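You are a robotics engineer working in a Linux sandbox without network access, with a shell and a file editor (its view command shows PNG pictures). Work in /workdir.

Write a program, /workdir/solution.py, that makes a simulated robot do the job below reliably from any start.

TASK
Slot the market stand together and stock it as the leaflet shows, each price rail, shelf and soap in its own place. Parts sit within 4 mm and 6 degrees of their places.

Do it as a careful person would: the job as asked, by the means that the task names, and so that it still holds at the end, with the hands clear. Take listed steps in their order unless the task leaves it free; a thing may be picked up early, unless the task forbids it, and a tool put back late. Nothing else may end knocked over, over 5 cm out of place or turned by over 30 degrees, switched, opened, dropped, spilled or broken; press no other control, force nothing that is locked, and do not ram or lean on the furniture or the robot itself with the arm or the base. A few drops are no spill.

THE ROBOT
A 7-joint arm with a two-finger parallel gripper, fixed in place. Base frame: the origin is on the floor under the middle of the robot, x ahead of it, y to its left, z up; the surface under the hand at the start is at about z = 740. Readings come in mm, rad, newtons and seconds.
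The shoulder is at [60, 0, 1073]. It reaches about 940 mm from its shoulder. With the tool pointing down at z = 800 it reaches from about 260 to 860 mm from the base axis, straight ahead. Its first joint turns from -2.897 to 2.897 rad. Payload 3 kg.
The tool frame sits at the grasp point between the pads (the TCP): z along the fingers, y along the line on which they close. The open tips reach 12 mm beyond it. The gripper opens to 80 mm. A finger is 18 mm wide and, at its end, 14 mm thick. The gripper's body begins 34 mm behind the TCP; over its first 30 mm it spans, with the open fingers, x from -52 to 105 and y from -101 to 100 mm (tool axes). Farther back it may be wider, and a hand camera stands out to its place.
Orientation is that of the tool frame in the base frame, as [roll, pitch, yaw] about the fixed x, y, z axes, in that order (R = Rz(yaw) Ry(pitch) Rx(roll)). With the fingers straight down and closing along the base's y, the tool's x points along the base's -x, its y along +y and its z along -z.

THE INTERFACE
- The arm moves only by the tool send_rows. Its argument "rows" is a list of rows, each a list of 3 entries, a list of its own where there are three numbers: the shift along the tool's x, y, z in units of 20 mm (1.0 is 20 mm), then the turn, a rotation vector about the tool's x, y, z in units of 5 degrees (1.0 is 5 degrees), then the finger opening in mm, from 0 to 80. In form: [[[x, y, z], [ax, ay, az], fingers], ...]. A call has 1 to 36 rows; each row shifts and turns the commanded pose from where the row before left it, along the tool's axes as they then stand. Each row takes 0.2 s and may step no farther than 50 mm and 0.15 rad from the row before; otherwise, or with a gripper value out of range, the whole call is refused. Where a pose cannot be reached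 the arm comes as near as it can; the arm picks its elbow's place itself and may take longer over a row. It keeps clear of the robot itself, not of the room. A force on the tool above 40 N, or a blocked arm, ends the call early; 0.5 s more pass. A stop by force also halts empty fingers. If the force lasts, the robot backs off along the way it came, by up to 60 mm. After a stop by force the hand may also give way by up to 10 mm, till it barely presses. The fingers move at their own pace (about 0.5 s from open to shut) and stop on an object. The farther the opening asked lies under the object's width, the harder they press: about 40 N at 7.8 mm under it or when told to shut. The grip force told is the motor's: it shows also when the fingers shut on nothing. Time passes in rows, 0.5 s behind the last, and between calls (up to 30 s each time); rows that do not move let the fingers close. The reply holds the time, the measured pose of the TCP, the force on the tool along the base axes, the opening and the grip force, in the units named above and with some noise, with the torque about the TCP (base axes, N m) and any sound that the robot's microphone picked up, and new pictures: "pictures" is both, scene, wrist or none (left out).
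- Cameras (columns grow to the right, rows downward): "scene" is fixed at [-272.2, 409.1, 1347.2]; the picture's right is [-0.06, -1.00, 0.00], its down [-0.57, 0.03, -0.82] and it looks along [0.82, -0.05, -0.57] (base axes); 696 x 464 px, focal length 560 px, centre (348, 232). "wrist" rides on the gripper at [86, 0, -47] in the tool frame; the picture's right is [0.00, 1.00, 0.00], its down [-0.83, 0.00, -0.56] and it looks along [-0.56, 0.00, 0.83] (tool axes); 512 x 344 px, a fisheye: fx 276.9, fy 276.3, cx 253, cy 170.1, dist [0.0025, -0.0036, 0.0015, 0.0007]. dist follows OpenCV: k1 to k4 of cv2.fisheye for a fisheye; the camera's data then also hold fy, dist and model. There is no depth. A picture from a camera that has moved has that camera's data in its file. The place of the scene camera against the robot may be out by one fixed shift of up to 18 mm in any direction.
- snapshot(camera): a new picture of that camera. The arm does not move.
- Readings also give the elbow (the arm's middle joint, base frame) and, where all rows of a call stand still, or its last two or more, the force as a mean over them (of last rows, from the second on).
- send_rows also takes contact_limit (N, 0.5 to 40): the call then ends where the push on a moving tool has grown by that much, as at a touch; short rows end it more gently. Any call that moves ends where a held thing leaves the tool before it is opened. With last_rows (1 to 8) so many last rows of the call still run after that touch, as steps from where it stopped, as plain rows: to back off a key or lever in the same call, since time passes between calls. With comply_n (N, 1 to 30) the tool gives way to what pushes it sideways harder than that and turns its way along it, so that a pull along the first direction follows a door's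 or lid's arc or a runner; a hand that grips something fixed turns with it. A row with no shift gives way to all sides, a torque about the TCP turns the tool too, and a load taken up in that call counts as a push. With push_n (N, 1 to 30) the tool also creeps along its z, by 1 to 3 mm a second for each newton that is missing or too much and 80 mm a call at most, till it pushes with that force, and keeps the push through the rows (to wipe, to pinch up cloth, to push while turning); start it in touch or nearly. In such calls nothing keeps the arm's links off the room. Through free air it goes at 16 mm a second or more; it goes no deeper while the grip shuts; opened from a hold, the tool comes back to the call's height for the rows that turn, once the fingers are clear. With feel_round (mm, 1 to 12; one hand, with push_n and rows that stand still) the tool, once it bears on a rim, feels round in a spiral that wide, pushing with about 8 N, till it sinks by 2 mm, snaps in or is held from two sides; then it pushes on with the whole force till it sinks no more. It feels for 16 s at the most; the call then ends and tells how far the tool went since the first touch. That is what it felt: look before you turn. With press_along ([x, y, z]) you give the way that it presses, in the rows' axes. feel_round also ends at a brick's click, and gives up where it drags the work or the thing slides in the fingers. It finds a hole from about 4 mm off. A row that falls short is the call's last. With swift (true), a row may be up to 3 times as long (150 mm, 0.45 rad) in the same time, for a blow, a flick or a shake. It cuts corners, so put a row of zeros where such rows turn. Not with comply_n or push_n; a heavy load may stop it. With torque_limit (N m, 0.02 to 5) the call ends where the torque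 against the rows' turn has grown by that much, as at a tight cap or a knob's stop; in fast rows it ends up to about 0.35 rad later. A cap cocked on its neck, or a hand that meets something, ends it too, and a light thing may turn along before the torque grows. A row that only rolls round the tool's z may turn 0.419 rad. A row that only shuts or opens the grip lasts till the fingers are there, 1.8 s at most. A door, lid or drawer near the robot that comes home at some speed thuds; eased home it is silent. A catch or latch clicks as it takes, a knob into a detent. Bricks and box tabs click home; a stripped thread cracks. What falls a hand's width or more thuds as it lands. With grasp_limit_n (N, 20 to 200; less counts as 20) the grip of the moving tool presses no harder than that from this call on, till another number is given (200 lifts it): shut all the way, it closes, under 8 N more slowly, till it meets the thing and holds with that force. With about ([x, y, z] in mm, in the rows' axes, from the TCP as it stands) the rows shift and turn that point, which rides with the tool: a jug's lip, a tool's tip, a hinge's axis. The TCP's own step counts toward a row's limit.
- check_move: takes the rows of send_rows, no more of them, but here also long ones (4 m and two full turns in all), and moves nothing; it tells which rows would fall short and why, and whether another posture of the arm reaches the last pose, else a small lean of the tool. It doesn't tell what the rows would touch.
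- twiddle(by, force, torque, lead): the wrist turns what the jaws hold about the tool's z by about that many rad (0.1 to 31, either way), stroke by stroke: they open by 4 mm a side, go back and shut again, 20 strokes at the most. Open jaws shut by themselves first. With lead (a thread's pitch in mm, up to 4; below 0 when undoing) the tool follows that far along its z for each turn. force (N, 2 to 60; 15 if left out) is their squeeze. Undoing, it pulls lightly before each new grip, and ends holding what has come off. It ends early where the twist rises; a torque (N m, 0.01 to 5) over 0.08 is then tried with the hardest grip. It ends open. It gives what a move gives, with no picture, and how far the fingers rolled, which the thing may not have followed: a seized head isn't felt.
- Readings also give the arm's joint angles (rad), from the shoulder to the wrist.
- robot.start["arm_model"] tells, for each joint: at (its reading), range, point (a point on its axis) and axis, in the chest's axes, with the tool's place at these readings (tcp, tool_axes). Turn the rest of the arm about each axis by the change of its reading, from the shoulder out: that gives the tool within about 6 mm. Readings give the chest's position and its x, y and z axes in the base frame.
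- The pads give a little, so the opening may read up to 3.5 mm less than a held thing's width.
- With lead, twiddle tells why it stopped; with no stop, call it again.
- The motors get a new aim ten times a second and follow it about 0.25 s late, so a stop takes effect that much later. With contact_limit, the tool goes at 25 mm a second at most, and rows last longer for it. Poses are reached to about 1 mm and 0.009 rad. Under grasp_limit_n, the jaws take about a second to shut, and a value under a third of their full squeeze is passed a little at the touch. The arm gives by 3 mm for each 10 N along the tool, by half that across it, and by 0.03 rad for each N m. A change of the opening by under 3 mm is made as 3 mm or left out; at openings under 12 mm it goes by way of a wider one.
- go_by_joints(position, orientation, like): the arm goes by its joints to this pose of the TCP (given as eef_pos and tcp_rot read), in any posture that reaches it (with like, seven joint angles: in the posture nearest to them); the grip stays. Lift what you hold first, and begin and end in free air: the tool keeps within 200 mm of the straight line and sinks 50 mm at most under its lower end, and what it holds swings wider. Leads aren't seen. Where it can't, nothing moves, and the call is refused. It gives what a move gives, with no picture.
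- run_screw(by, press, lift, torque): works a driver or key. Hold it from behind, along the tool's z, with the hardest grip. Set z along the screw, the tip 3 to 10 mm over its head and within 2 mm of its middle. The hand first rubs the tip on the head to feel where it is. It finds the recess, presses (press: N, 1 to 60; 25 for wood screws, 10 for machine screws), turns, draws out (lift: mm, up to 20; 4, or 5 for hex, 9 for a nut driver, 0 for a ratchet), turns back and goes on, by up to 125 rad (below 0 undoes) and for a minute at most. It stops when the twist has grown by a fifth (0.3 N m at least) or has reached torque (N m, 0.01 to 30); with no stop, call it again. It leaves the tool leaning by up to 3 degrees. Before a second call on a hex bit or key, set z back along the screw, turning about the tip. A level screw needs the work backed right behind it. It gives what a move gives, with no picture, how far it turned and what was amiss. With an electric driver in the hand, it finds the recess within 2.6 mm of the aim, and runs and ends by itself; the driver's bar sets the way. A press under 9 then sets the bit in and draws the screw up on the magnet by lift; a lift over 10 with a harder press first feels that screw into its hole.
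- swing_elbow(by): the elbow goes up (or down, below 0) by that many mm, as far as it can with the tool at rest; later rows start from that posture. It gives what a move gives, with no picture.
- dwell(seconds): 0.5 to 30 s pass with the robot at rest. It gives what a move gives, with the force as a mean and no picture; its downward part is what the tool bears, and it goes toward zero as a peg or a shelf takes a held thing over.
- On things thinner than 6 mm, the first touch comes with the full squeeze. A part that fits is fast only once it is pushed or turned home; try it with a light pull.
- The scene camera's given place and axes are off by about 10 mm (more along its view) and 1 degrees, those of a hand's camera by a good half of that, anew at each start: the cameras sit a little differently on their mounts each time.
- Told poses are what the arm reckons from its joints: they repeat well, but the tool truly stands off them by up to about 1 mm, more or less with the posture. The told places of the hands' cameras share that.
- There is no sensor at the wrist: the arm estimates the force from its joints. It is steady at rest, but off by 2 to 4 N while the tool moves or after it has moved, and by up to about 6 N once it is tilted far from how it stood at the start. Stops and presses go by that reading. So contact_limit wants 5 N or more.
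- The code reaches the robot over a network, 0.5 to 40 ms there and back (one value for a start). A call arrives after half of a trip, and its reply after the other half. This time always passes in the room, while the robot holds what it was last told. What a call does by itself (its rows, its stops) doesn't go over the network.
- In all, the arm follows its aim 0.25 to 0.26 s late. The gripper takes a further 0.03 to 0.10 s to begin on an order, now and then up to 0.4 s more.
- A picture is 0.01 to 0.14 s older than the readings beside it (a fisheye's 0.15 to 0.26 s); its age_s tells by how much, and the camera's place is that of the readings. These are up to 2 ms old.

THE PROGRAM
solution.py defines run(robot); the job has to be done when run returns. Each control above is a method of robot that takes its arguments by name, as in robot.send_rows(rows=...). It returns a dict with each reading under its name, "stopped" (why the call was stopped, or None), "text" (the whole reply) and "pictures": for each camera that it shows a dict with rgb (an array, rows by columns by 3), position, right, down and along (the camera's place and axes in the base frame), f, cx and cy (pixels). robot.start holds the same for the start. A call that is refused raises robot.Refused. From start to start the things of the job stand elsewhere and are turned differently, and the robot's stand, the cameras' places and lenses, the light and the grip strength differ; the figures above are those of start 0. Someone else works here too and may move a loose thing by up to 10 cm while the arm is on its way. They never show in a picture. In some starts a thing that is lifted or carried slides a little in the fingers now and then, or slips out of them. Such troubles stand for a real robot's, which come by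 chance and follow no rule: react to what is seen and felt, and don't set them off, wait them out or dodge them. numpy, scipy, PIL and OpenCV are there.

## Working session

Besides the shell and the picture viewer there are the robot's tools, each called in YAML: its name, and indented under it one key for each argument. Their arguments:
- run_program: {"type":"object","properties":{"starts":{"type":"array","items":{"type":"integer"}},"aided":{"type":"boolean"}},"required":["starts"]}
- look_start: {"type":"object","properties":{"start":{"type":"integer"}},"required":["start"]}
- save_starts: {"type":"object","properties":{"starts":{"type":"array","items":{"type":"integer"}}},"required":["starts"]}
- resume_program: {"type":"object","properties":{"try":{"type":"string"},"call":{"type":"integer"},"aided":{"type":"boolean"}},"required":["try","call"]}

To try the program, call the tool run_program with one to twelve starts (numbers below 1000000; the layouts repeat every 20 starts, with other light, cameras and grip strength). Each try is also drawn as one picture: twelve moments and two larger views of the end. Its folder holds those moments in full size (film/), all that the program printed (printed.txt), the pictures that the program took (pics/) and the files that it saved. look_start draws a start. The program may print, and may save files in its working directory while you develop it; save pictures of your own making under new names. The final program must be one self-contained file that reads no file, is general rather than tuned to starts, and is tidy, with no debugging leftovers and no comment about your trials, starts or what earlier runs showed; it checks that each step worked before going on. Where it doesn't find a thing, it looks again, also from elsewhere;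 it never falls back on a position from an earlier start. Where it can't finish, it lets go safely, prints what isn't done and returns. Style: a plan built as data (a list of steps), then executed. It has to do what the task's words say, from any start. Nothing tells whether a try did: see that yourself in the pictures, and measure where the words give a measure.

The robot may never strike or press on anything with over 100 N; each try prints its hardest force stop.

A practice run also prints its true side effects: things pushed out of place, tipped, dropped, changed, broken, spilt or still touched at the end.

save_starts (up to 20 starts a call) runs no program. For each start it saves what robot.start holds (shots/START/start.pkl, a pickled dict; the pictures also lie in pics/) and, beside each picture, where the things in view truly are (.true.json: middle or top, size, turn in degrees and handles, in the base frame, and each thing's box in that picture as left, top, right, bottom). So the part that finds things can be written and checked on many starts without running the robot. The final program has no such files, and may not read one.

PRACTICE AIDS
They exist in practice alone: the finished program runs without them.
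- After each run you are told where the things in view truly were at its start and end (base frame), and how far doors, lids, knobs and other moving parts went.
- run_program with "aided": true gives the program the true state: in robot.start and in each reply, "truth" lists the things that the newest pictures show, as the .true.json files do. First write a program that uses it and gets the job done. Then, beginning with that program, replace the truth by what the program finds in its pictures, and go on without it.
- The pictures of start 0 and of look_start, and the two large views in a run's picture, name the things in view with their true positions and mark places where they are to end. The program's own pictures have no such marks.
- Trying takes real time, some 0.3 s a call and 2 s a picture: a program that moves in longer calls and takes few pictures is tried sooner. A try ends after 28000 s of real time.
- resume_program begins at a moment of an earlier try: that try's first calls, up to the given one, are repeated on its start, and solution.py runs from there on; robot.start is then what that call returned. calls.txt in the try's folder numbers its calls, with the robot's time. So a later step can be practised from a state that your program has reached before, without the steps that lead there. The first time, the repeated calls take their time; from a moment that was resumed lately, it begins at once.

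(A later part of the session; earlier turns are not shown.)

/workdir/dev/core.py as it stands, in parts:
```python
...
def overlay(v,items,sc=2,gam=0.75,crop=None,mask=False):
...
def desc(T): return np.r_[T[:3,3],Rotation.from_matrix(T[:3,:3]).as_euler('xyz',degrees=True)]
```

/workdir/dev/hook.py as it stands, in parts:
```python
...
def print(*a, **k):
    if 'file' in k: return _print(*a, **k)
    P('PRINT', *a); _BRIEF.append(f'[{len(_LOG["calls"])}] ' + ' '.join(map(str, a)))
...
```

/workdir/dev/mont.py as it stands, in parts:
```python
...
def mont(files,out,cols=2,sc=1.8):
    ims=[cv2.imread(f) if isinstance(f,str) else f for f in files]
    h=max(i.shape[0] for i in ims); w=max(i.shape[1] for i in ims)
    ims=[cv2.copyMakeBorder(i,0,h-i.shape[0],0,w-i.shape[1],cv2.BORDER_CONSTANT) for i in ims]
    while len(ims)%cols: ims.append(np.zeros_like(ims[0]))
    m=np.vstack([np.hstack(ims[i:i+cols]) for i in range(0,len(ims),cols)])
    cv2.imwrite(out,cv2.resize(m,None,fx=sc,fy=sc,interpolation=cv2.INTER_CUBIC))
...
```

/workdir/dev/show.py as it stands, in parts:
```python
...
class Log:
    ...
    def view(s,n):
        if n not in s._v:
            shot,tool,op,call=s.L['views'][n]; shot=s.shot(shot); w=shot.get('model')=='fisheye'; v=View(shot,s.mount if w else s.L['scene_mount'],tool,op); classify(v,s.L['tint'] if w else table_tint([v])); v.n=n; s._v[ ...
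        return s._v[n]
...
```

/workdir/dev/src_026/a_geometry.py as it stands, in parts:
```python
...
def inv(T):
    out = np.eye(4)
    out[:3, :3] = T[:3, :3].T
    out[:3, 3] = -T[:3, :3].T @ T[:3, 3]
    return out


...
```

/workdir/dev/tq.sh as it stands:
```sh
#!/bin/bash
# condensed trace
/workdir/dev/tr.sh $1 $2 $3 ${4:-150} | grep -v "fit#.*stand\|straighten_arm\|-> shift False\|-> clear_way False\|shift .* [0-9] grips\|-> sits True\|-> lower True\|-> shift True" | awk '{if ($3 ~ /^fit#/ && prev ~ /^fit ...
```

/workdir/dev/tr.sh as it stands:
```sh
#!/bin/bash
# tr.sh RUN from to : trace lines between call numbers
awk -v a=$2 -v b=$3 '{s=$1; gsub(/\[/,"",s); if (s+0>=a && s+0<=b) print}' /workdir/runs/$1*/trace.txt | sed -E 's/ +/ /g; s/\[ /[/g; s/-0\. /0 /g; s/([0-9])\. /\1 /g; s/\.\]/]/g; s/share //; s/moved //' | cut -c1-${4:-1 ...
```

run_program:
  starts: [105,106,107,108,109,110,111,112,113,114]

```text
start 105: the program ran to its end; ended at 1750 s after 1068 calls; force stops 1, the hardest at 43 N; side effects: none; picture: runs/026_start105/film.png
truly, at the start (base frame, mm): stand base middle [533.0, 413.0, 750.0], turned -46.0 degrees; stepped side panel middle [705.0, 282.0, 839.0], turned -47.0 degrees; stepped side panel middle [740.0, 244.0, 839.0], turned -47.0 degrees; price rail middle [611.0, 79.0, 761.0], turned -53.0 degrees; price rail middle [638.0, 99.0, 761.0], turned -53.0 degrees; price rail middle [585.0, 59.0, 761.0], turned -53.0 degrees; arched sign middle [664.0, 119.0, 784.0], turned -53.0 degrees; tin shelf middle [335.0, 615.0, 758.0], turned -44.0 degrees; soap shelf middle [390.0, 673.0, 758.0], turned -44.0 degrees; candle shelf middle [280.0, 557.0, 758.0], turned -44.0 degrees; balm tin middle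 [140.0, 558.0, 751.0], turned -47.0 degrees; guest soap middle [182.0, 525.0, 763.0], turned 138.0 degrees; balm tin middle [187.0, 424.0, 751.0], turned -25.0 degrees; guest soap middle [294.0, 453.0, 763.0], turned 163.0 degrees; balm tin middle [138.0, 473.0, 751.0], turned -26.0 degrees; guest soap middle [268.0, 360.0, 763.0], turned 3.0 degrees
truly, at the end (base frame, mm): stand base middle [530.0, 414.0, 750.0], turned -49.0 degrees; stepped side panel middle [592.0, 341.0, 840.0], turned -49.0 degrees; stepped side panel middle [467.0, 487.0, 840.0], turned -49.0 degrees; price rail middle [468.0, 361.0, 779.0], turned -49.0 degrees; price rail middle [508.0, 395.0, 819.0], turned -49.0 degrees; price rail middle [547.0, 429.0, 859.0], turned -49.0 degrees; arched sign middle [588.0, 465.0, 941.0], turned 131.0 degrees; tin shelf middle [480.0, 371.0, 800.0], turned -49.0 degrees; soap shelf middle [520.0, 405.0, 840.0], turned -49.0 degrees; candle shelf middle [559.0, 440.0, 880.0], turned -49.0 degrees; balm tin middle [519.0, 325.0, 811.0], turned -169.0 degrees; guest soap middle [481.0, 451.0, 863.0], turned 131.0 degrees; balm tin middle [440.0, 416.0, 811.0], turned -163.0 degrees; guest soap middle [520.0, 406.0, 863.0], turned 131.0 degrees; balm tin middle [479.0, 371.0, 811.0], turned -170.0 degrees; guest soap middle [559.0, 358.0, 863.0], turned -49.0 degrees
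[283] tin shelf: it has slipped out of the fingers
[433] tin shelf: it has slipped out of the fingers
[474] tin shelf: the tin shelf can't be reached
[493] tin shelf: the tin shelf can't be reached
[635] sign: the stand has been moved
[915] tin: it has slipped out of the fingers
[1068] The stand is built and stocked.
done 17/17 calls 1068 pics 206 real 3062s cpu 352s mem 1198

start 106: the program ran to its end; ended at 1541 s after 982 calls; force stops 1, the hardest at 48 N; side effects: none; picture: runs/026_start106/film.png
truly, at the start (base frame, mm): stand base middle [559.0, 326.0, 750.0], turned -45.0 degrees; stepped side panel middle [733.0, 205.0, 839.0], turned -66.0 degrees; stepped side panel middle [755.0, 158.0, 839.0], turned -66.0 degrees; price rail middle [604.0, -19.0, 761.0], turned -44.0 degrees; price rail middle [627.0, 5.0, 761.0], turned -44.0 degrees; price rail middle [581.0, -43.0, 761.0], turned -44.0 degrees; arched sign middle [650.0, 29.0, 784.0], turned -44.0 degrees; tin shelf middle [364.0, 532.0, 758.0], turned -40.0 degrees; soap shelf middle [415.0, 593.0, 758.0], turned -40.0 degrees; candle shelf middle [312.0, 471.0, 758.0], turned -40.0 degrees; balm tin middle [122.0, 454.0, 751.0], turned 127.0 degrees; guest soap middle [320.0, 340.0, 763.0], turned 176.0 degrees; balm tin middle [264.0, 418.0, 751.0], turned -142.0 degrees; guest soap middle [324.0, 272.0, 763.0], turned -146.0 degrees; balm tin middle [162.0, 372.0, 751.0], turned 96.0 degrees; guest soap middle [425.0, 237.0, 763.0], turned -172.0 degrees
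truly, at the end (base frame, mm): stand base middle [559.0, 326.0, 750.0], turned -44.0 degrees; stepped side panel middle [627.0, 259.0, 840.0], turned -44.0 degrees; stepped side panel middle [491.0, 394.0, 840.0], turned -44.0 degrees; price rail middle [503.0, 269.0, 779.0], turned -45.0 degrees; price rail middle [539.0, 306.0, 819.0], turned 136.0 degrees; price rail middle [575.0, 343.0, 859.0], turned 135.0 degrees; arched sign middle [614.0, 382.0, 941.0], turned 135.0 degrees; tin shelf middle [513.0, 280.0, 800.0], turned -45.0 degrees; soap shelf middle [550.0, 318.0, 840.0], turned -45.0 degrees; candle shelf middle [587.0, 354.0, 880.0], turned -45.0 degrees; balm tin middle [469.0, 322.0, 811.0], turned -8.0 degrees; guest soap middle [507.0, 360.0, 863.0], turned 135.0 degrees; balm tin middle [556.0, 238.0, 811.0], turned -61.0 degrees; guest soap middle [551.0, 318.0, 863.0], turned 135.0 degrees; balm tin middle [512.0, 279.0, 811.0], turned -39.0 degrees; guest soap middle [593.0, 276.0, 863.0], turned 135.0 degrees
[321] soap shelf: it has slipped out of the fingers
[493] candle: the candle isn't where it was
[715] tin: it has slipped out of the fingers
[911] tin: the arm was stopped in row 7: the force on the tool passed its limit at 48 N (the readings are from after the stop); the commanded pose is now the measured one
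[982] The stand is built and stocked.
done 17/17 calls 982 pics 183 real 2706s cpu 303s mem 1230

start 107: the program ran to its end; ended at 1635 s after 1033 calls; force stops 0; side effects: none; picture: runs/026_start107/film.png
truly, at the start (base frame, mm): stand base middle [602.0, 519.0, 750.0], turned -49.0 degrees; stepped side panel middle [738.0, 394.0, 839.0], turned -52.0 degrees; stepped side panel middle [770.0, 353.0, 839.0], turned -52.0 degrees; price rail middle [636.0, 185.0, 761.0], turned -46.0 degrees; price rail middle [660.0, 208.0, 761.0], turned -46.0 degrees; price rail middle [613.0, 162.0, 761.0], turned -46.0 degrees; arched sign middle [684.0, 231.0, 784.0], turned -46.0 degrees; tin shelf middle [389.0, 715.0, 758.0], turned -35.0 degrees; soap shelf middle [435.0, 780.0, 758.0], turned -35.0 degrees; candle shelf middle [343.0, 649.0, 758.0], turned -35.0 degrees; balm tin middle [127.0, 629.0, 751.0], turned 70.0 degrees; guest soap middle [357.0, 491.0, 763.0], turned 161.0 degrees; balm tin middle [228.0, 637.0, 751.0], turned 69.0 degrees; guest soap middle [404.0, 361.0, 763.0], turned -163.0 degrees; balm tin middle [254.0, 511.0, 751.0], turned 141.0 degrees; guest soap middle [306.0, 548.0, 763.0], turned -127.0 degrees
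truly, at the end (base frame, mm): stand base middle [568.0, 485.0, 750.0], turned -48.0 degrees; stepped side panel middle [503.0, 556.0, 840.0], turned -48.0 degrees; stepped side panel middle [633.0, 414.0, 840.0], turned -48.0 degrees; price rail middle [508.0, 430.0, 779.0], turned -48.0 degrees; price rail middle [547.0, 465.0, 819.0], turned -48.0 degrees; price rail middle [585.0, 500.0, 859.0], turned -48.0 degrees; arched sign middle [626.0, 537.0, 941.0], turned -48.0 degrees; tin shelf middle [520.0, 441.0, 800.0], turned -48.0 degrees; soap shelf middle [558.0, 477.0, 840.0], turned -48.0 degrees; candle shelf middle [597.0, 511.0, 880.0], turned 132.0 degrees; balm tin middle [561.0, 396.0, 811.0], turned 16.0 degrees; guest soap middle [519.0, 521.0, 863.0], turned 132.0 degrees; balm tin middle [519.0, 440.0, 811.0], turned 3.0 degrees; guest soap middle [558.0, 477.0, 863.0], turned 132.0 degrees; balm tin middle [479.0, 485.0, 811.0], turned 18.0 degrees; guest soap middle [599.0, 433.0, 863.0], turned 132.0 degrees
[354] soap shelf: it has slipped out of the fingers
[399] soap shelf: it has slipped out of the fingers
[480] candle shelf: it has slipped out of the fingers
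[723] pink soap: it has slipped out of the fingers
[847] tin: it has slipped out of the fingers
[938] tin: the tin isn't where it was
[1033] The stand is built and stocked.
done 17/17 calls 1033 pics 190 real 2885s cpu 299s mem 838

start 108: the program ran to its end; ended at 1483 s after 797 calls; force stops 0; side effects: none; picture: runs/026_start108/film.png
truly, at the start (base frame, mm): stand base middle [494.0, 492.0, 750.0], turned -48.0 degrees; stepped side panel middle [695.0, 373.0, 839.0], turned -46.0 degrees; stepped side panel middle [731.0, 335.0, 839.0], turned -46.0 degrees; price rail middle [589.0, 179.0, 761.0], turned -43.0 degrees; price rail middle [611.0, 203.0, 761.0], turned -43.0 degrees; price rail middle [566.0, 155.0, 761.0], turned -43.0 degrees; arched sign middle [634.0, 227.0, 784.0], turned -43.0 degrees; tin shelf middle [284.0, 668.0, 758.0], turned -43.0 degrees; soap shelf middle [339.0, 726.0, 758.0], turned -43.0 degrees; candle shelf middle [230.0, 609.0, 758.0], turned -43.0 degrees; balm tin middle [67.0, 622.0, 751.0], turned 139.0 degrees; guest soap middle [359.0, 304.0, 763.0], turned 137.0 degrees; balm tin middle [436.0, 746.0, 751.0], turned 141.0 degrees; guest soap middle [232.0, 486.0, 763.0], turned -167.0 degrees; balm tin middle [168.0, 556.0, 751.0], turned 9.0 degrees; guest soap middle [320.0, 359.0, 763.0], turned 150.0 degrees
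truly, at the end (base frame, mm): stand base middle [493.0, 491.0, 750.0], turned -48.0 degrees; stepped side panel middle [557.0, 420.0, 840.0], turned -48.0 degrees; stepped side panel middle [429.0, 563.0, 840.0], turned -48.0 degrees; price rail middle [433.0, 437.0, 779.0], turned -48.0 degrees; price rail middle [472.0, 472.0, 819.0], turned -48.0 degrees; price rail middle [510.0, 507.0, 859.0], turned -48.0 degrees; arched sign middle [551.0, 544.0, 941.0], turned -48.0 degrees; tin shelf middle [445.0, 448.0, 800.0], turned -48.0 degrees; soap shelf middle [484.0, 483.0, 840.0], turned -48.0 degrees; candle shelf middle [522.0, 517.0, 880.0], turned -48.0 degrees; balm tin middle [67.0, 622.0, 751.0], turned 139.0 degrees; guest soap middle [359.0, 304.0, 763.0], turned 137.0 degrees; balm tin middle [436.0, 746.0, 751.0], turned 141.0 degrees; guest soap middle [232.0, 486.0, 763.0], turned -167.0 degrees; balm tin middle [168.0, 556.0, 751.0], turned 9.0 degrees; guest soap middle [320.0, 359.0, 763.0], turned 150.0 degrees
[337] soap shelf: it has slipped out of the fingers
[419] candle shelf: it has slipped out of the fingers
[542] candle: it has slipped out of the fingers
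[623] candle: the candle can't be reached
[642] candle: the candle can't be reached
[661] candle: the candle can't be reached
[797] Not done: candle (pocket 2 of the top shelf), green soap (pocket 1 of the middle shelf), pink soap (pocket 2 of the middle shelf), blue soap (pocket 3 of the middle shelf), tin (pocket 1 of the lowest shelf), tin (pocket 2 of the lowest shelf), tin (pocket 3 of the lowest shelf)
done 10/17 calls 797 pics 173 real 2599s cpu 456s mem 1092

start 109: the program ran to its end; ended at 1357 s after 869 calls; force stops 0; side effects: none; picture: runs/026_start109/film.png
truly, at the start (base frame, mm): stand base middle [496.0, 421.0, 750.0], turned 115.0 degrees; stepped side panel middle [669.0, 266.0, 839.0], turned -60.0 degrees; stepped side panel middle [694.0, 221.0, 839.0], turned -60.0 degrees; price rail middle [555.0, 75.0, 761.0], turned -46.0 degrees; price rail middle [579.0, 98.0, 761.0], turned -46.0 degrees; price rail middle [532.0, 52.0, 761.0], turned -46.0 degrees; arched sign middle [603.0, 121.0, 784.0], turned -46.0 degrees; tin shelf middle [273.0, 601.0, 758.0], turned -45.0 degrees; soap shelf middle [329.0, 658.0, 758.0], turned -45.0 degrees; candle shelf middle [217.0, 544.0, 758.0], turned -45.0 degrees; balm tin middle [145.0, 512.0, 751.0], turned -123.0 degrees; guest soap middle [244.0, 322.0, 763.0], turned -57.0 degrees; balm tin middle [162.0, 391.0, 751.0], turned -86.0 degrees; guest soap middle [177.0, 720.0, 763.0], turned 71.0 degrees; balm tin middle [257.0, 388.0, 751.0], turned 131.0 degrees; guest soap middle [417.0, 163.0, 763.0], turned -77.0 degrees
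truly, at the end (base frame, mm): stand base middle [497.0, 421.0, 750.0], turned 116.0 degrees; stepped side panel middle [539.0, 334.0, 840.0], turned -64.0 degrees; stepped side panel middle [456.0, 507.0, 840.0], turned -64.0 degrees; price rail middle [424.0, 385.0, 779.0], turned 116.0 degrees; price rail middle [471.0, 408.0, 819.0], turned -64.0 degrees; price rail middle [518.0, 431.0, 859.0], turned -65.0 degrees; arched sign middle [567.0, 455.0, 941.0], turned -65.0 degrees; tin shelf middle [439.0, 392.0, 800.0], turned -64.0 degrees; soap shelf middle [486.0, 415.0, 840.0], turned -64.0 degrees; candle shelf middle [533.0, 438.0, 880.0], turned -64.0 degrees; balm tin middle [145.0, 512.0, 751.0], turned -123.0 degrees; guest soap middle [460.0, 469.0, 863.0], turned 116.0 degrees; balm tin middle [162.0, 391.0, 751.0], turned -86.0 degrees; guest soap middle [375.0, 560.0, 757.0], turned -80.0 degrees; balm tin middle [257.0, 388.0, 751.0], turned 131.0 degrees; guest soap middle [417.0, 163.0, 763.0], turned -77.0 degrees
[327] soap shelf: it has slipped out of the fingers
[650] pink soap: the pink soap didn't come up
[651] pink soap: it has slipped out of the fingers
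[693] pink soap: it has slipped out of the fingers
[734] pink soap: the pink soap can't be reached
[753] pink soap: the pink soap can't be reached
[869] Not done: pink soap (pocket 2 of the middle shelf), blue soap (pocket 3 of the middle shelf), tin (pocket 1 of the lowest shelf), tin (pocket 2 of the lowest shelf), tin (pocket 3 of the lowest shelf)
done 12/17 calls 869 pics 176 real 2421s cpu 272s mem 979

start 110: the program ran to its end; ended at 2293 s after 1388 calls; force stops 0; side effects: ms tin2 on the floor; picture: runs/026_start110/film.png
truly, at the start (base frame, mm): stand base middle [765.0, -9.0, 750.0], turned -91.0 degrees; stepped side panel middle [797.0, -235.0, 839.0], turned -69.0 degrees; stepped side panel middle [815.0, -284.0, 839.0], turned -69.0 degrees; price rail middle [578.0, -292.0, 761.0], turned -94.0 degrees; price rail middle [611.0, -294.0, 761.0], turned -94.0 degrees; price rail middle [545.0, -290.0, 761.0], turned -94.0 degrees; arched sign middle [644.0, -296.0, 784.0], turned -94.0 degrees; tin shelf middle [790.0, 279.0, 758.0], turned -96.0 degrees; soap shelf middle [869.0, 270.0, 758.0], turned -96.0 degrees; candle shelf middle [710.0, 287.0, 758.0], turned -96.0 degrees; balm tin middle [556.0, 383.0, 751.0], turned 38.0 degrees; guest soap middle [524.0, 65.0, 763.0], turned -68.0 degrees; balm tin middle [613.0, 311.0, 751.0], turned -82.0 degrees; guest soap middle [595.0, 244.0, 763.0], turned -72.0 degrees; balm tin middle [535.0, 251.0, 751.0], turned 152.0 degrees; guest soap middle [576.0, 176.0, 763.0], turned 103.0 degrees
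truly, at the end (base frame, mm): stand base middle [763.0, -9.0, 750.0], turned -91.0 degrees; stepped side panel middle [765.0, 87.0, 840.0], turned -91.0 degrees; stepped side panel middle [761.0, -105.0, 840.0], turned -91.0 degrees; price rail middle [682.0, -7.0, 779.0], turned 89.0 degrees; price rail middle [734.0, -9.0, 819.0], turned -91.0 degrees; price rail middle [786.0, -9.0, 859.0], turned -91.0 degrees; arched sign middle [841.0, -10.0, 941.0], turned -91.0 degrees; tin shelf middle [698.0, -8.0, 800.0], turned 89.0 degrees; soap shelf middle [750.0, -9.0, 840.0], turned -91.0 degrees; candle shelf middle [802.0, -10.0, 880.0], turned -91.0 degrees; balm tin middle [697.0, -8.0, 811.0], turned -82.0 degrees; guest soap middle [752.0, 51.0, 863.0], turned -91.0 degrees; balm tin middle [699.0, 52.0, 811.0], turned -157.0 degrees; guest soap middle [751.0, -9.0, 863.0], turned -91.0 degrees; balm tin middle [495.0, -124.0, 11.0], turned -157.0 degrees; guest soap middle [750.0, -70.0, 863.0], turned 89.0 degrees
[168] tin rail: the tin rail has been moved
[309] tin shelf: it has slipped out of the fingers
[613] candle: the candle isn't where it was
[793] tin: it has slipped out of the fingers
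[843] tin: the tin is nowhere to be seen
[971] tin: the tin is nowhere to be seen
[1388] Not done: tin (pocket 3 of the lowest shelf)
done 16/17 calls 1388 pics 321 real 3259s cpu 430s mem 861

start 111: the program ran to its end; ended at 1749 s after 843 calls; force stops 0; side effects: none; picture: runs/026_start111/film.png
truly, at the start (base frame, mm): stand base middle [497.0, 524.0, 750.0], turned -147.0 degrees; stepped side panel middle [694.0, 447.0, 839.0], turned -61.0 degrees; stepped side panel middle [719.0, 401.0, 839.0], turned -61.0 degrees; price rail middle [576.0, 197.0, 761.0], turned -56.0 degrees; price rail middle [604.0, 215.0, 761.0], turned -56.0 degrees; price rail middle [549.0, 178.0, 761.0], turned -56.0 degrees; arched sign middle [631.0, 234.0, 784.0], turned -56.0 degrees; tin shelf middle [322.0, 724.0, 758.0], turned -47.0 degrees; soap shelf middle [381.0, 778.0, 758.0], turned -47.0 degrees; candle shelf middle [263.0, 670.0, 758.0], turned -47.0 degrees; balm tin middle [126.0, 669.0, 751.0], turned -167.0 degrees; guest soap middle [318.0, 389.0, 763.0], turned 108.0 degrees; balm tin middle [199.0, 575.0, 751.0], turned -23.0 degrees; guest soap middle [347.0, 318.0, 763.0], turned -62.0 degrees; balm tin middle [144.0, 522.0, 751.0], turned 27.0 degrees; guest soap middle [219.0, 486.0, 763.0], turned 38.0 degrees
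truly, at the end (base frame, mm): stand base middle [497.0, 524.0, 750.0], turned -147.0 degrees; stepped side panel middle [577.0, 577.0, 840.0], turned 33.0 degrees; stepped side panel middle [416.0, 471.0, 841.0], turned 33.0 degrees; price rail middle [541.0, 456.0, 779.0], turned 33.0 degrees; price rail middle [512.0, 500.0, 819.0], turned -147.0 degrees; price rail middle [484.0, 543.0, 859.0], turned -147.0 degrees; arched sign middle [765.0, 427.0, 856.0], turned -45.0 degrees; tin shelf middle [532.0, 470.0, 801.0], turned 33.0 degrees; soap shelf middle [504.0, 513.0, 841.0], turned 33.0 degrees; candle shelf middle [377.0, 602.0, 843.0], turned -105.0 degrees; balm tin middle [126.0, 669.0, 751.0], turned -167.0 degrees; guest soap middle [318.0, 389.0, 763.0], turned 108.0 degrees; balm tin middle [199.0, 575.0, 751.0], turned -23.0 degrees; guest soap middle [347.0, 318.0, 763.0], turned -62.0 degrees; balm tin middle [144.0, 522.0, 751.0], turned 27.0 degrees; guest soap middle [219.0, 486.0, 763.0], turned 38.0 degrees
[377] candle shelf: it has slipped out of the fingers
[427] candle shelf: the candle shelf is nowhere to be seen
[473] candle shelf: the candle shelf is nowhere to be seen
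[519] candle shelf: the candle shelf is nowhere to be seen
[565] candle shelf: the candle shelf is nowhere to be seen
[611] candle shelf: the candle shelf is nowhere to be seen
[843] Not done: candle shelf (top tabs), sign (posts), candle (pocket 1 of the top shelf), candle (pocket 2 of the top shelf), green soap (pocket 1 of the middle shelf), pink soap (pocket 2 of the middle shelf), blue soap (pocket 3 of the middle shelf), tin (pocket 1 of the lowest shelf), tin (pocket 2 of the lowest shelf), tin (pocket 3 of the lowe
done 7/17 calls 843 pics 216 real 2885s cpu 577s mem 1109

start 112: the program ran to its end; ended at 1724 s after 1076 calls; force stops 0; side effects: none; picture: runs/026_start112/film.png
truly, at the start (base frame, mm): stand base middle [539.0, 379.0, 750.0], turned -39.0 degrees; stepped side panel middle [672.0, 213.0, 839.0], turned -43.0 degrees; stepped side panel middle [711.0, 177.0, 839.0], turned -43.0 degrees; price rail middle [578.0, 15.0, 761.0], turned -43.0 degrees; price rail middle [600.0, 39.0, 761.0], turned -43.0 degrees; price rail middle [555.0, -9.0, 761.0], turned -43.0 degrees; arched sign middle [623.0, 63.0, 784.0], turned -43.0 degrees; tin shelf middle [279.0, 527.0, 758.0], turned -44.0 degrees; soap shelf middle [335.0, 584.0, 758.0], turned -44.0 degrees; candle shelf middle [224.0, 469.0, 758.0], turned -44.0 degrees; balm tin middle [93.0, 482.0, 751.0], turned -152.0 degrees; guest soap middle [379.0, 255.0, 763.0], turned -39.0 degrees; balm tin middle [212.0, 355.0, 751.0], turned -72.0 degrees; guest soap middle [358.0, 336.0, 763.0], turned -97.0 degrees; balm tin middle [280.0, 254.0, 751.0], turned 104.0 degrees; guest soap middle [514.0, 205.0, 763.0], turned -45.0 degrees
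truly, at the end (base frame, mm): stand base middle [539.0, 380.0, 750.0], turned -39.0 degrees; stepped side panel middle [614.0, 319.0, 840.0], turned -39.0 degrees; stepped side panel middle [465.0, 441.0, 840.0], turned -39.0 degrees; price rail middle [488.0, 318.0, 779.0], turned 141.0 degrees; price rail middle [521.0, 358.0, 819.0], turned -39.0 degrees; price rail middle [554.0, 398.0, 859.0], turned 141.0 degrees; arched sign middle [588.0, 441.0, 941.0], turned -39.0 degrees; tin shelf middle [498.0, 329.0, 800.0], turned -39.0 degrees; soap shelf middle [531.0, 370.0, 840.0], turned 141.0 degrees; candle shelf middle [564.0, 411.0, 880.0], turned -39.0 degrees; balm tin middle [451.0, 367.0, 811.0], turned 83.0 degrees; guest soap middle [485.0, 409.0, 863.0], turned -40.0 degrees; balm tin middle [497.0, 329.0, 811.0], turned 145.0 degrees; guest soap middle [532.0, 371.0, 863.0], turned -39.0 degrees; balm tin middle [544.0, 291.0, 811.0], turned -27.0 degrees; guest soap middle [578.0, 333.0, 863.0], turned -39.0 degrees
[322] soap shelf: it has slipped out of the fingers
[363] soap shelf: it has slipped out of the fingers
[404] soap shelf: it has slipped out of the fingers
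[445] soap shelf: it has slipped out of the fingers
[470] soap shelf: the arm fell short
[499] soap shelf: the arm fell short
[1076] The stand is built and stocked.
done 17/17 calls 1076 pics 197 real 2820s cpu 344s mem 998

start 113: the program ran to its end; ended at 1212 s after 870 calls; force stops 0; side effects: none; picture: runs/026_start113/film.png
truly, at the start (base frame, mm): stand base middle [552.0, 489.0, 750.0], turned -50.0 degrees; stepped side panel middle [756.0, 391.0, 839.0], turned -26.0 degrees; stepped side panel middle [803.0, 369.0, 839.0], turned -26.0 degrees; price rail middle [671.0, 180.0, 761.0], turned -44.0 degrees; price rail middle [694.0, 204.0, 761.0], turned -44.0 degrees; price rail middle [648.0, 156.0, 761.0], turned -44.0 degrees; arched sign middle [717.0, 228.0, 784.0], turned -44.0 degrees; tin shelf middle [337.0, 661.0, 758.0], turned -41.0 degrees; soap shelf middle [389.0, 721.0, 758.0], turned -41.0 degrees; candle shelf middle [285.0, 600.0, 758.0], turned -41.0 degrees; balm tin middle [152.0, 538.0, 751.0], turned 102.0 degrees; guest soap middle [332.0, 335.0, 763.0], turned 108.0 degrees; balm tin middle [229.0, 521.0, 751.0], turned 148.0 degrees; guest soap middle [319.0, 448.0, 763.0], turned 58.0 degrees; balm tin middle [386.0, 412.0, 751.0], turned 99.0 degrees; guest soap middle [403.0, 328.0, 763.0], turned 48.0 degrees
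truly, at the end (base frame, mm): stand base middle [553.0, 490.0, 750.0], turned -50.0 degrees; stepped side panel middle [490.0, 563.0, 840.0], turned -50.0 degrees; stepped side panel middle [615.0, 416.0, 840.0], turned -50.0 degrees; price rail middle [491.0, 437.0, 779.0], turned -50.0 degrees; price rail middle [531.0, 471.0, 819.0], turned -50.0 degrees; price rail middle [570.0, 504.0, 859.0], turned -50.0 degrees; arched sign middle [612.0, 540.0, 941.0], turned -50.0 degrees; tin shelf middle [503.0, 447.0, 800.0], turned -50.0 degrees; soap shelf middle [543.0, 482.0, 840.0], turned -50.0 degrees; candle shelf middle [582.0, 515.0, 880.0], turned -49.0 degrees; balm tin middle [503.0, 447.0, 811.0], turned -22.0 degrees; guest soap middle [504.0, 528.0, 863.0], turned 130.0 degrees; balm tin middle [464.0, 492.0, 811.0], turned 23.0 degrees; guest soap middle [543.0, 483.0, 863.0], turned -50.0 degrees; balm tin middle [542.0, 401.0, 811.0], turned 123.0 degrees; guest soap middle [582.0, 437.0, 863.0], turned -50.0 degrees
[281] tin shelf: it has slipped out of the fingers
[599] green soap: it has slipped out of the fingers
[870] The stand is built and stocked.
done 17/17 calls 870 pics 157 real 2223s cpu 190s mem 986

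start 114: the program ran to its end; ended at 1753 s after 760 calls; force stops 0; side effects: none; picture: runs/026_start114/film.png
truly, at the start (base frame, mm): stand base middle [511.0, 445.0, 750.0], turned -52.0 degrees; stepped side panel middle [678.0, 323.0, 839.0], turned -54.0 degrees; stepped side panel middle [709.0, 281.0, 839.0], turned -54.0 degrees; price rail middle [585.0, 106.0, 761.0], turned -53.0 degrees; price rail middle [612.0, 126.0, 761.0], turned -53.0 degrees; price rail middle [558.0, 86.0, 761.0], turned -53.0 degrees; arched sign middle [638.0, 145.0, 784.0], turned -53.0 degrees; tin shelf middle [367.0, 692.0, 758.0], turned -49.0 degrees; soap shelf middle [427.0, 745.0, 758.0], turned -49.0 degrees; candle shelf middle [307.0, 639.0, 758.0], turned -49.0 degrees; balm tin middle [214.0, 621.0, 751.0], turned -143.0 degrees; guest soap middle [373.0, 334.0, 763.0], turned 17.0 degrees; balm tin middle [224.0, 524.0, 751.0], turned -81.0 degrees; guest soap middle [310.0, 284.0, 763.0], turned 155.0 degrees; balm tin middle [328.0, 378.0, 751.0], turned -61.0 degrees; guest soap middle [263.0, 406.0, 763.0], turned -70.0 degrees
truly, at the end (base frame, mm): stand base middle [511.0, 445.0, 750.0], turned -52.0 degrees; stepped side panel middle [571.0, 370.0, 840.0], turned -52.0 degrees; stepped side panel middle [452.0, 520.0, 840.0], turned -52.0 degrees; price rail middle [448.0, 395.0, 779.0], turned -52.0 degrees; price rail middle [489.0, 427.0, 819.0], turned -52.0 degrees; price rail middle [529.0, 460.0, 859.0], turned -51.0 degrees; arched sign middle [693.0, 302.0, 800.0], turned -144.0 degrees; tin shelf middle [460.0, 405.0, 800.0], turned -52.0 degrees; soap shelf middle [306.0, 563.0, 778.0], turned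 -32.0 degrees; candle shelf middle [307.0, 639.0, 758.0], turned -49.0 degrees; balm tin middle [182.0, 615.0, 751.0], turned -142.0 degrees; guest soap middle [373.0, 334.0, 763.0], turned 17.0 degrees; balm tin middle [224.0, 524.0, 751.0], turned -81.0 degrees; guest soap middle [310.0, 284.0, 763.0], turned 155.0 degrees; balm tin middle [328.0, 378.0, 751.0], turned -61.0 degrees; guest soap middle [263.0, 406.0, 763.0], turned -70.0 degrees
[339] soap shelf: it has slipped out of the fingers
[389] soap shelf: the soap shelf is nowhere to be seen
[435] soap shelf: the soap shelf is nowhere to be seen
[481] soap shelf: the soap shelf is nowhere to be seen
[527] soap shelf: the soap shelf is nowhere to be seen
[573] soap shelf: the soap shelf is nowhere to be seen
[760] Not done: soap shelf (middle tabs), candle shelf (top tabs), sign (posts), candle (pocket 1 of the top shelf), candle (pocket 2 of the top shelf), green soap (pocket 1 of the middle shelf), pink soap (pocket 2 of the middle shelf), blue soap (pocket 3 of the middle shelf), tin (pocket 1 of the lowest shelf), tin (pocket 2 of the lowest shelf), tin (pocket 3 of the 
done 6/17 calls 760 pics 194 real 2960s cpu 716s mem 1262
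```

```bash
cd /workdir
cd dev; ./tq.sh 026_start108 538 660 170 | head -30; echo; ./tq.sh 026_start109 640 755 170 | head -40
```

```text
[539  grip (0, 25) -> 39.8 21.4 F [-1.1, -0.3, -0.7]
[540  insert candle [-42 39 140.4 0 0 0 ]
[540  INJECT ('candle', 0.6) 9 17
[542  PRINT candle: it has slipped out of the fingers
[542  recover
[545  find_again candle
[556  fit#113 candle [v100,v101,v102] 0.79 n 212 [0.1 1.6 0.5 -3.6 1.6 1 ]
[565  fit#116 candle [v103,v104,v105] 0.72 n 206 [0 0 0 -0.1 -0.9 0.1]
[565  attempt candle
[565  take candle 8.4 grip[0 0 28 0 -22 90] [413.7 336.8 740.8 0 0 -15.1]->[493.8 547.4 881.2 0 0 -48 ]
[570  fit#119 candle [v106] 0.90 n 95 [-0.2 -0.5 0 0 0 0.1]
[573  fit#120 candle [v106,v107] 0.85 n 181 [0.1 0.1 -0.1 0 0 0.2]
[575  feel free end-goal [0.4 0.1 0.8] F [0.7, 1.1, -0.9]
[581  grip (0, 25) -> 40.0 20.5 F [-0.7, 0.6, -0.8]
[582  insert candle [-42 39 140.4 0 0 0 ]
[586  fit#121 candle HELD [v108,v109] 0.93 n 28 [1.3 -0.2 0 -0.1 -2.6 0 ]
[587  feel free end-goal [0.2 -0.1 0.2] F [0.3, -0.1, -0.4]
[590  fit#126 candle HELD [v110,v111] 0.87 n 26 [-0.1 0.1 -0.3 0 0 0 ]
[590  lower [493.1 547.8 881.6 0.1 0 -47.9] 4.0
[595  feel free end-goal [-0.2 0.1 3.7] F [2.0, -0.1, 3.4]
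[605  sits candle [v112]
[605  attempt candle
[605  clear_way candle [550.1 484.6 881.2 0 0 -48.1] 8 grips
[605  shift candle 152 grips
[605  clear_way candle [550.1 484.6 881.2 0 0 -48.1] 152 grips
[605  find_again candle
[614  fit#133 candle [v113,v114,v115] 0.82 n 216 [0.1 -1.9 -0.1 1.5 -8.6 0.5]
[623  fit#136 candle [v116,v117,v118] 0.68 n 194 [0.1 0 0.1 0.8 8.8 0.4]
[623  PRINT candle: the candle can't be reached
[623  recover

[641  fit#114 pink soap [v112,v113] 0.99 n 157 [0 -0.2 0.3 0 0 -0.1]
[643  feel free end-goal [0.1 0.1 0.4] F [1.1, 1.1, -0.7]
[649  grip (0, 25) -> 39.8 23.1 F [0.7, 0.6, -0.5]
[650  !! stopped in row 7: the held thing left the tool; the commanded pose is now the measured one | stopped in row 7: the held thing left the tool; the commanded p
[650  PRINT pink soap: the pink soap didn't come up
[650  recover
[651  PRINT pink soap: it has slipped out of the fingers
[651  recover
[654  find_again pink soap
[665  fit#115 pink soap [v114,v115,v116] 0.92 n 249 [0 0 -1.3 0 0 0 ]
[674  fit#118 pink soap [v117,v118,v119] 0.87 n 234 [0 0 0 0 0 0]
[674  attempt pink soap
[674  take pink soap 18.2 grip[0 0 40 0 0 90] [174.6 718.7 740.3 0 0 -107.4]->[485.1 415 840.8 0 0 -64.3]
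[679  fit#121 pink soap [v117,v118,v119,v120] 0.87 n 305 [-0.2 0.1 0.1 0 0 -0.1]
[682  fit#122 pink soap [v117,v118,v119,v120,v121] 0.85 n 363 [-0.2 0.1 0.2 0 0 -0.1]
[684  feel free end-goal [0 0 -0.3] F [0.7, 0.4, 0.2]
[690  grip (0, 25) -> 39.8 23.9 F [0.8, 0.0, -0.4]
[691  insert pink soap [0 -13 100.4 0 0 0 ]
[691  INJECT ('pink soap', 0.7) 16 25
[693  PRINT pink soap: it has slipped out of the fingers
[693  recover
[696  find_again pink soap
[707  fit#123 pink soap [v122,v123,v124] 0.84 n 187 [0.5 2.7 -4.7 -20.2 35.1 -0.3]
[716  fit#126 pink soap [v125,v126,v127] 0.88 n 232 [0 0 0 0.2 0 0 ]
[716  attempt pink soap
[716  shift pink soap 12 grips
[716  clear_way pink soap [485.1 415 840.8 0 0 -64.3] 12 grips
[716  shift pink soap 242 grips
[716  clear_way pink soap [485.1 415 840.8 0 0 -64.3] 242 grips
[716  find_again pink soap
[725  fit#129 pink soap [v128,v129,v130] 0.85 n 176 [-1.1 2.3 1.8 -10.6 3.8 -3.4]
[734  fit#132 pink soap [v131,v132,v133] 0.93 n 241 [0 -0.1 0.1 -0.5 0 -0.2]
[734  PRINT pink soap: the pink soap can't be reached
[734  recover
[735  attempt pink soap
[735  shift pink soap 12 grips
[735  clear_way pink soap [485.1 415 840.8 0 0 -64.3] 12 grips
[735  shift pink soap 242 grips
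[735  clear_way pink soap [485.1 415 840.8 0 0 -64.3] 242 grips
[735  find_again pink soap
```

```bash
cd /workdir/dev && python - <<'E'
from t60 import *
for r,n in (('026_start108',136),('026_start109',132)):
    G=Log(r); f=G.L['fits'][n]; print(r,desc(f['T']).round(1), 'in base frame', desc(inv(G.L['things'][0][1])@f['T']).round(1))
A=Log('026_start108'); B=Log('026_start109'); C=Log('026_start111'); D=Log('026_start114')
ims=[overlay(A.view(n),[],sc=1) for n in (116,117,118)]+[overlay(B.view(n),[],sc=1) for n in (131,132,133)]
mont(ims,'/workdir/v/show.png',3,1)
E
./tq.sh 026_start111 374 428 170 | head -14; echo; ./tq.sh 026_start114 336 390 170 | head -14
```

```text
026_start108 [401.3 492.8 825.2 -84.6  52.6  49.9] in base frame [-63.5 -66.3  84.4 -84.6  52.6  98. ]
026_start109 [351.  555.6 760.5  96.5 -11.7 100.4] in base frame [-184.8  -72.9   20.1   96.5  -11.7  164.7]
[374  grip (0, 200) -> 49.5 23.9 F [0.6, -0.3, -0.5]
[375  insert candle shelf [0 39 136 0 0 0]
[375  INJECT ('candle shelf', 0.7) 16 26
[377  PRINT candle shelf: it has slipped out of the fingers
[377  recover
[380  find_again candle shelf
[427  PRINT candle shelf: the candle shelf is nowhere to be seen
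[427  recover
[428  attempt candle shelf
[428  clear_way candle shelf [475.3 557 876.2 0 0 32.9] 2 grips
[428  shift candle shelf 171 grips
[428  clear_way candle shelf [475.3 557 876.2 0 0 32.9] 171 grips
[428  find_again candle shelf

[336  grip (0, 200) -> 13.3 24.2 F [3.0, -0.6, 1.5]
[337  insert soap shelf [0 -13 96 0 0 0]
[337  INJECT ('soap shelf', 0.5) 9 21
[339  PRINT soap shelf: it has slipped out of the fingers
[339  recover
[342  find_again soap shelf
[353  fit#56 soap shelf [v59,v60,v61] 0.72 n 531 [-2.5 1.5 7.5 -6 0 -2.1]
[362  fit#59 soap shelf [v62,v63,v64] 0.71 n 556 [4.1 5.8 -14.4 -0.1 -13.3 -5.6]
[380  fit#62 soap shelf [v65,v66,v67,v68,v69,v70] 0.94 n 1315 [-6.5 0.8 -7.9 8.2 2.3 -6.3]
[389  fit#65 soap shelf [v71,v72,v73] 0.72 n 582 [3.8 4.6 -11.5 0.3 -12 -4.8]
[389  PRINT soap shelf: the soap shelf is nowhere to be seen
[389  recover
[390  attempt soap shelf
[390  clear_way soap shelf [500.8 437.4 836.5 0 0 -51.6] 2 grips
```

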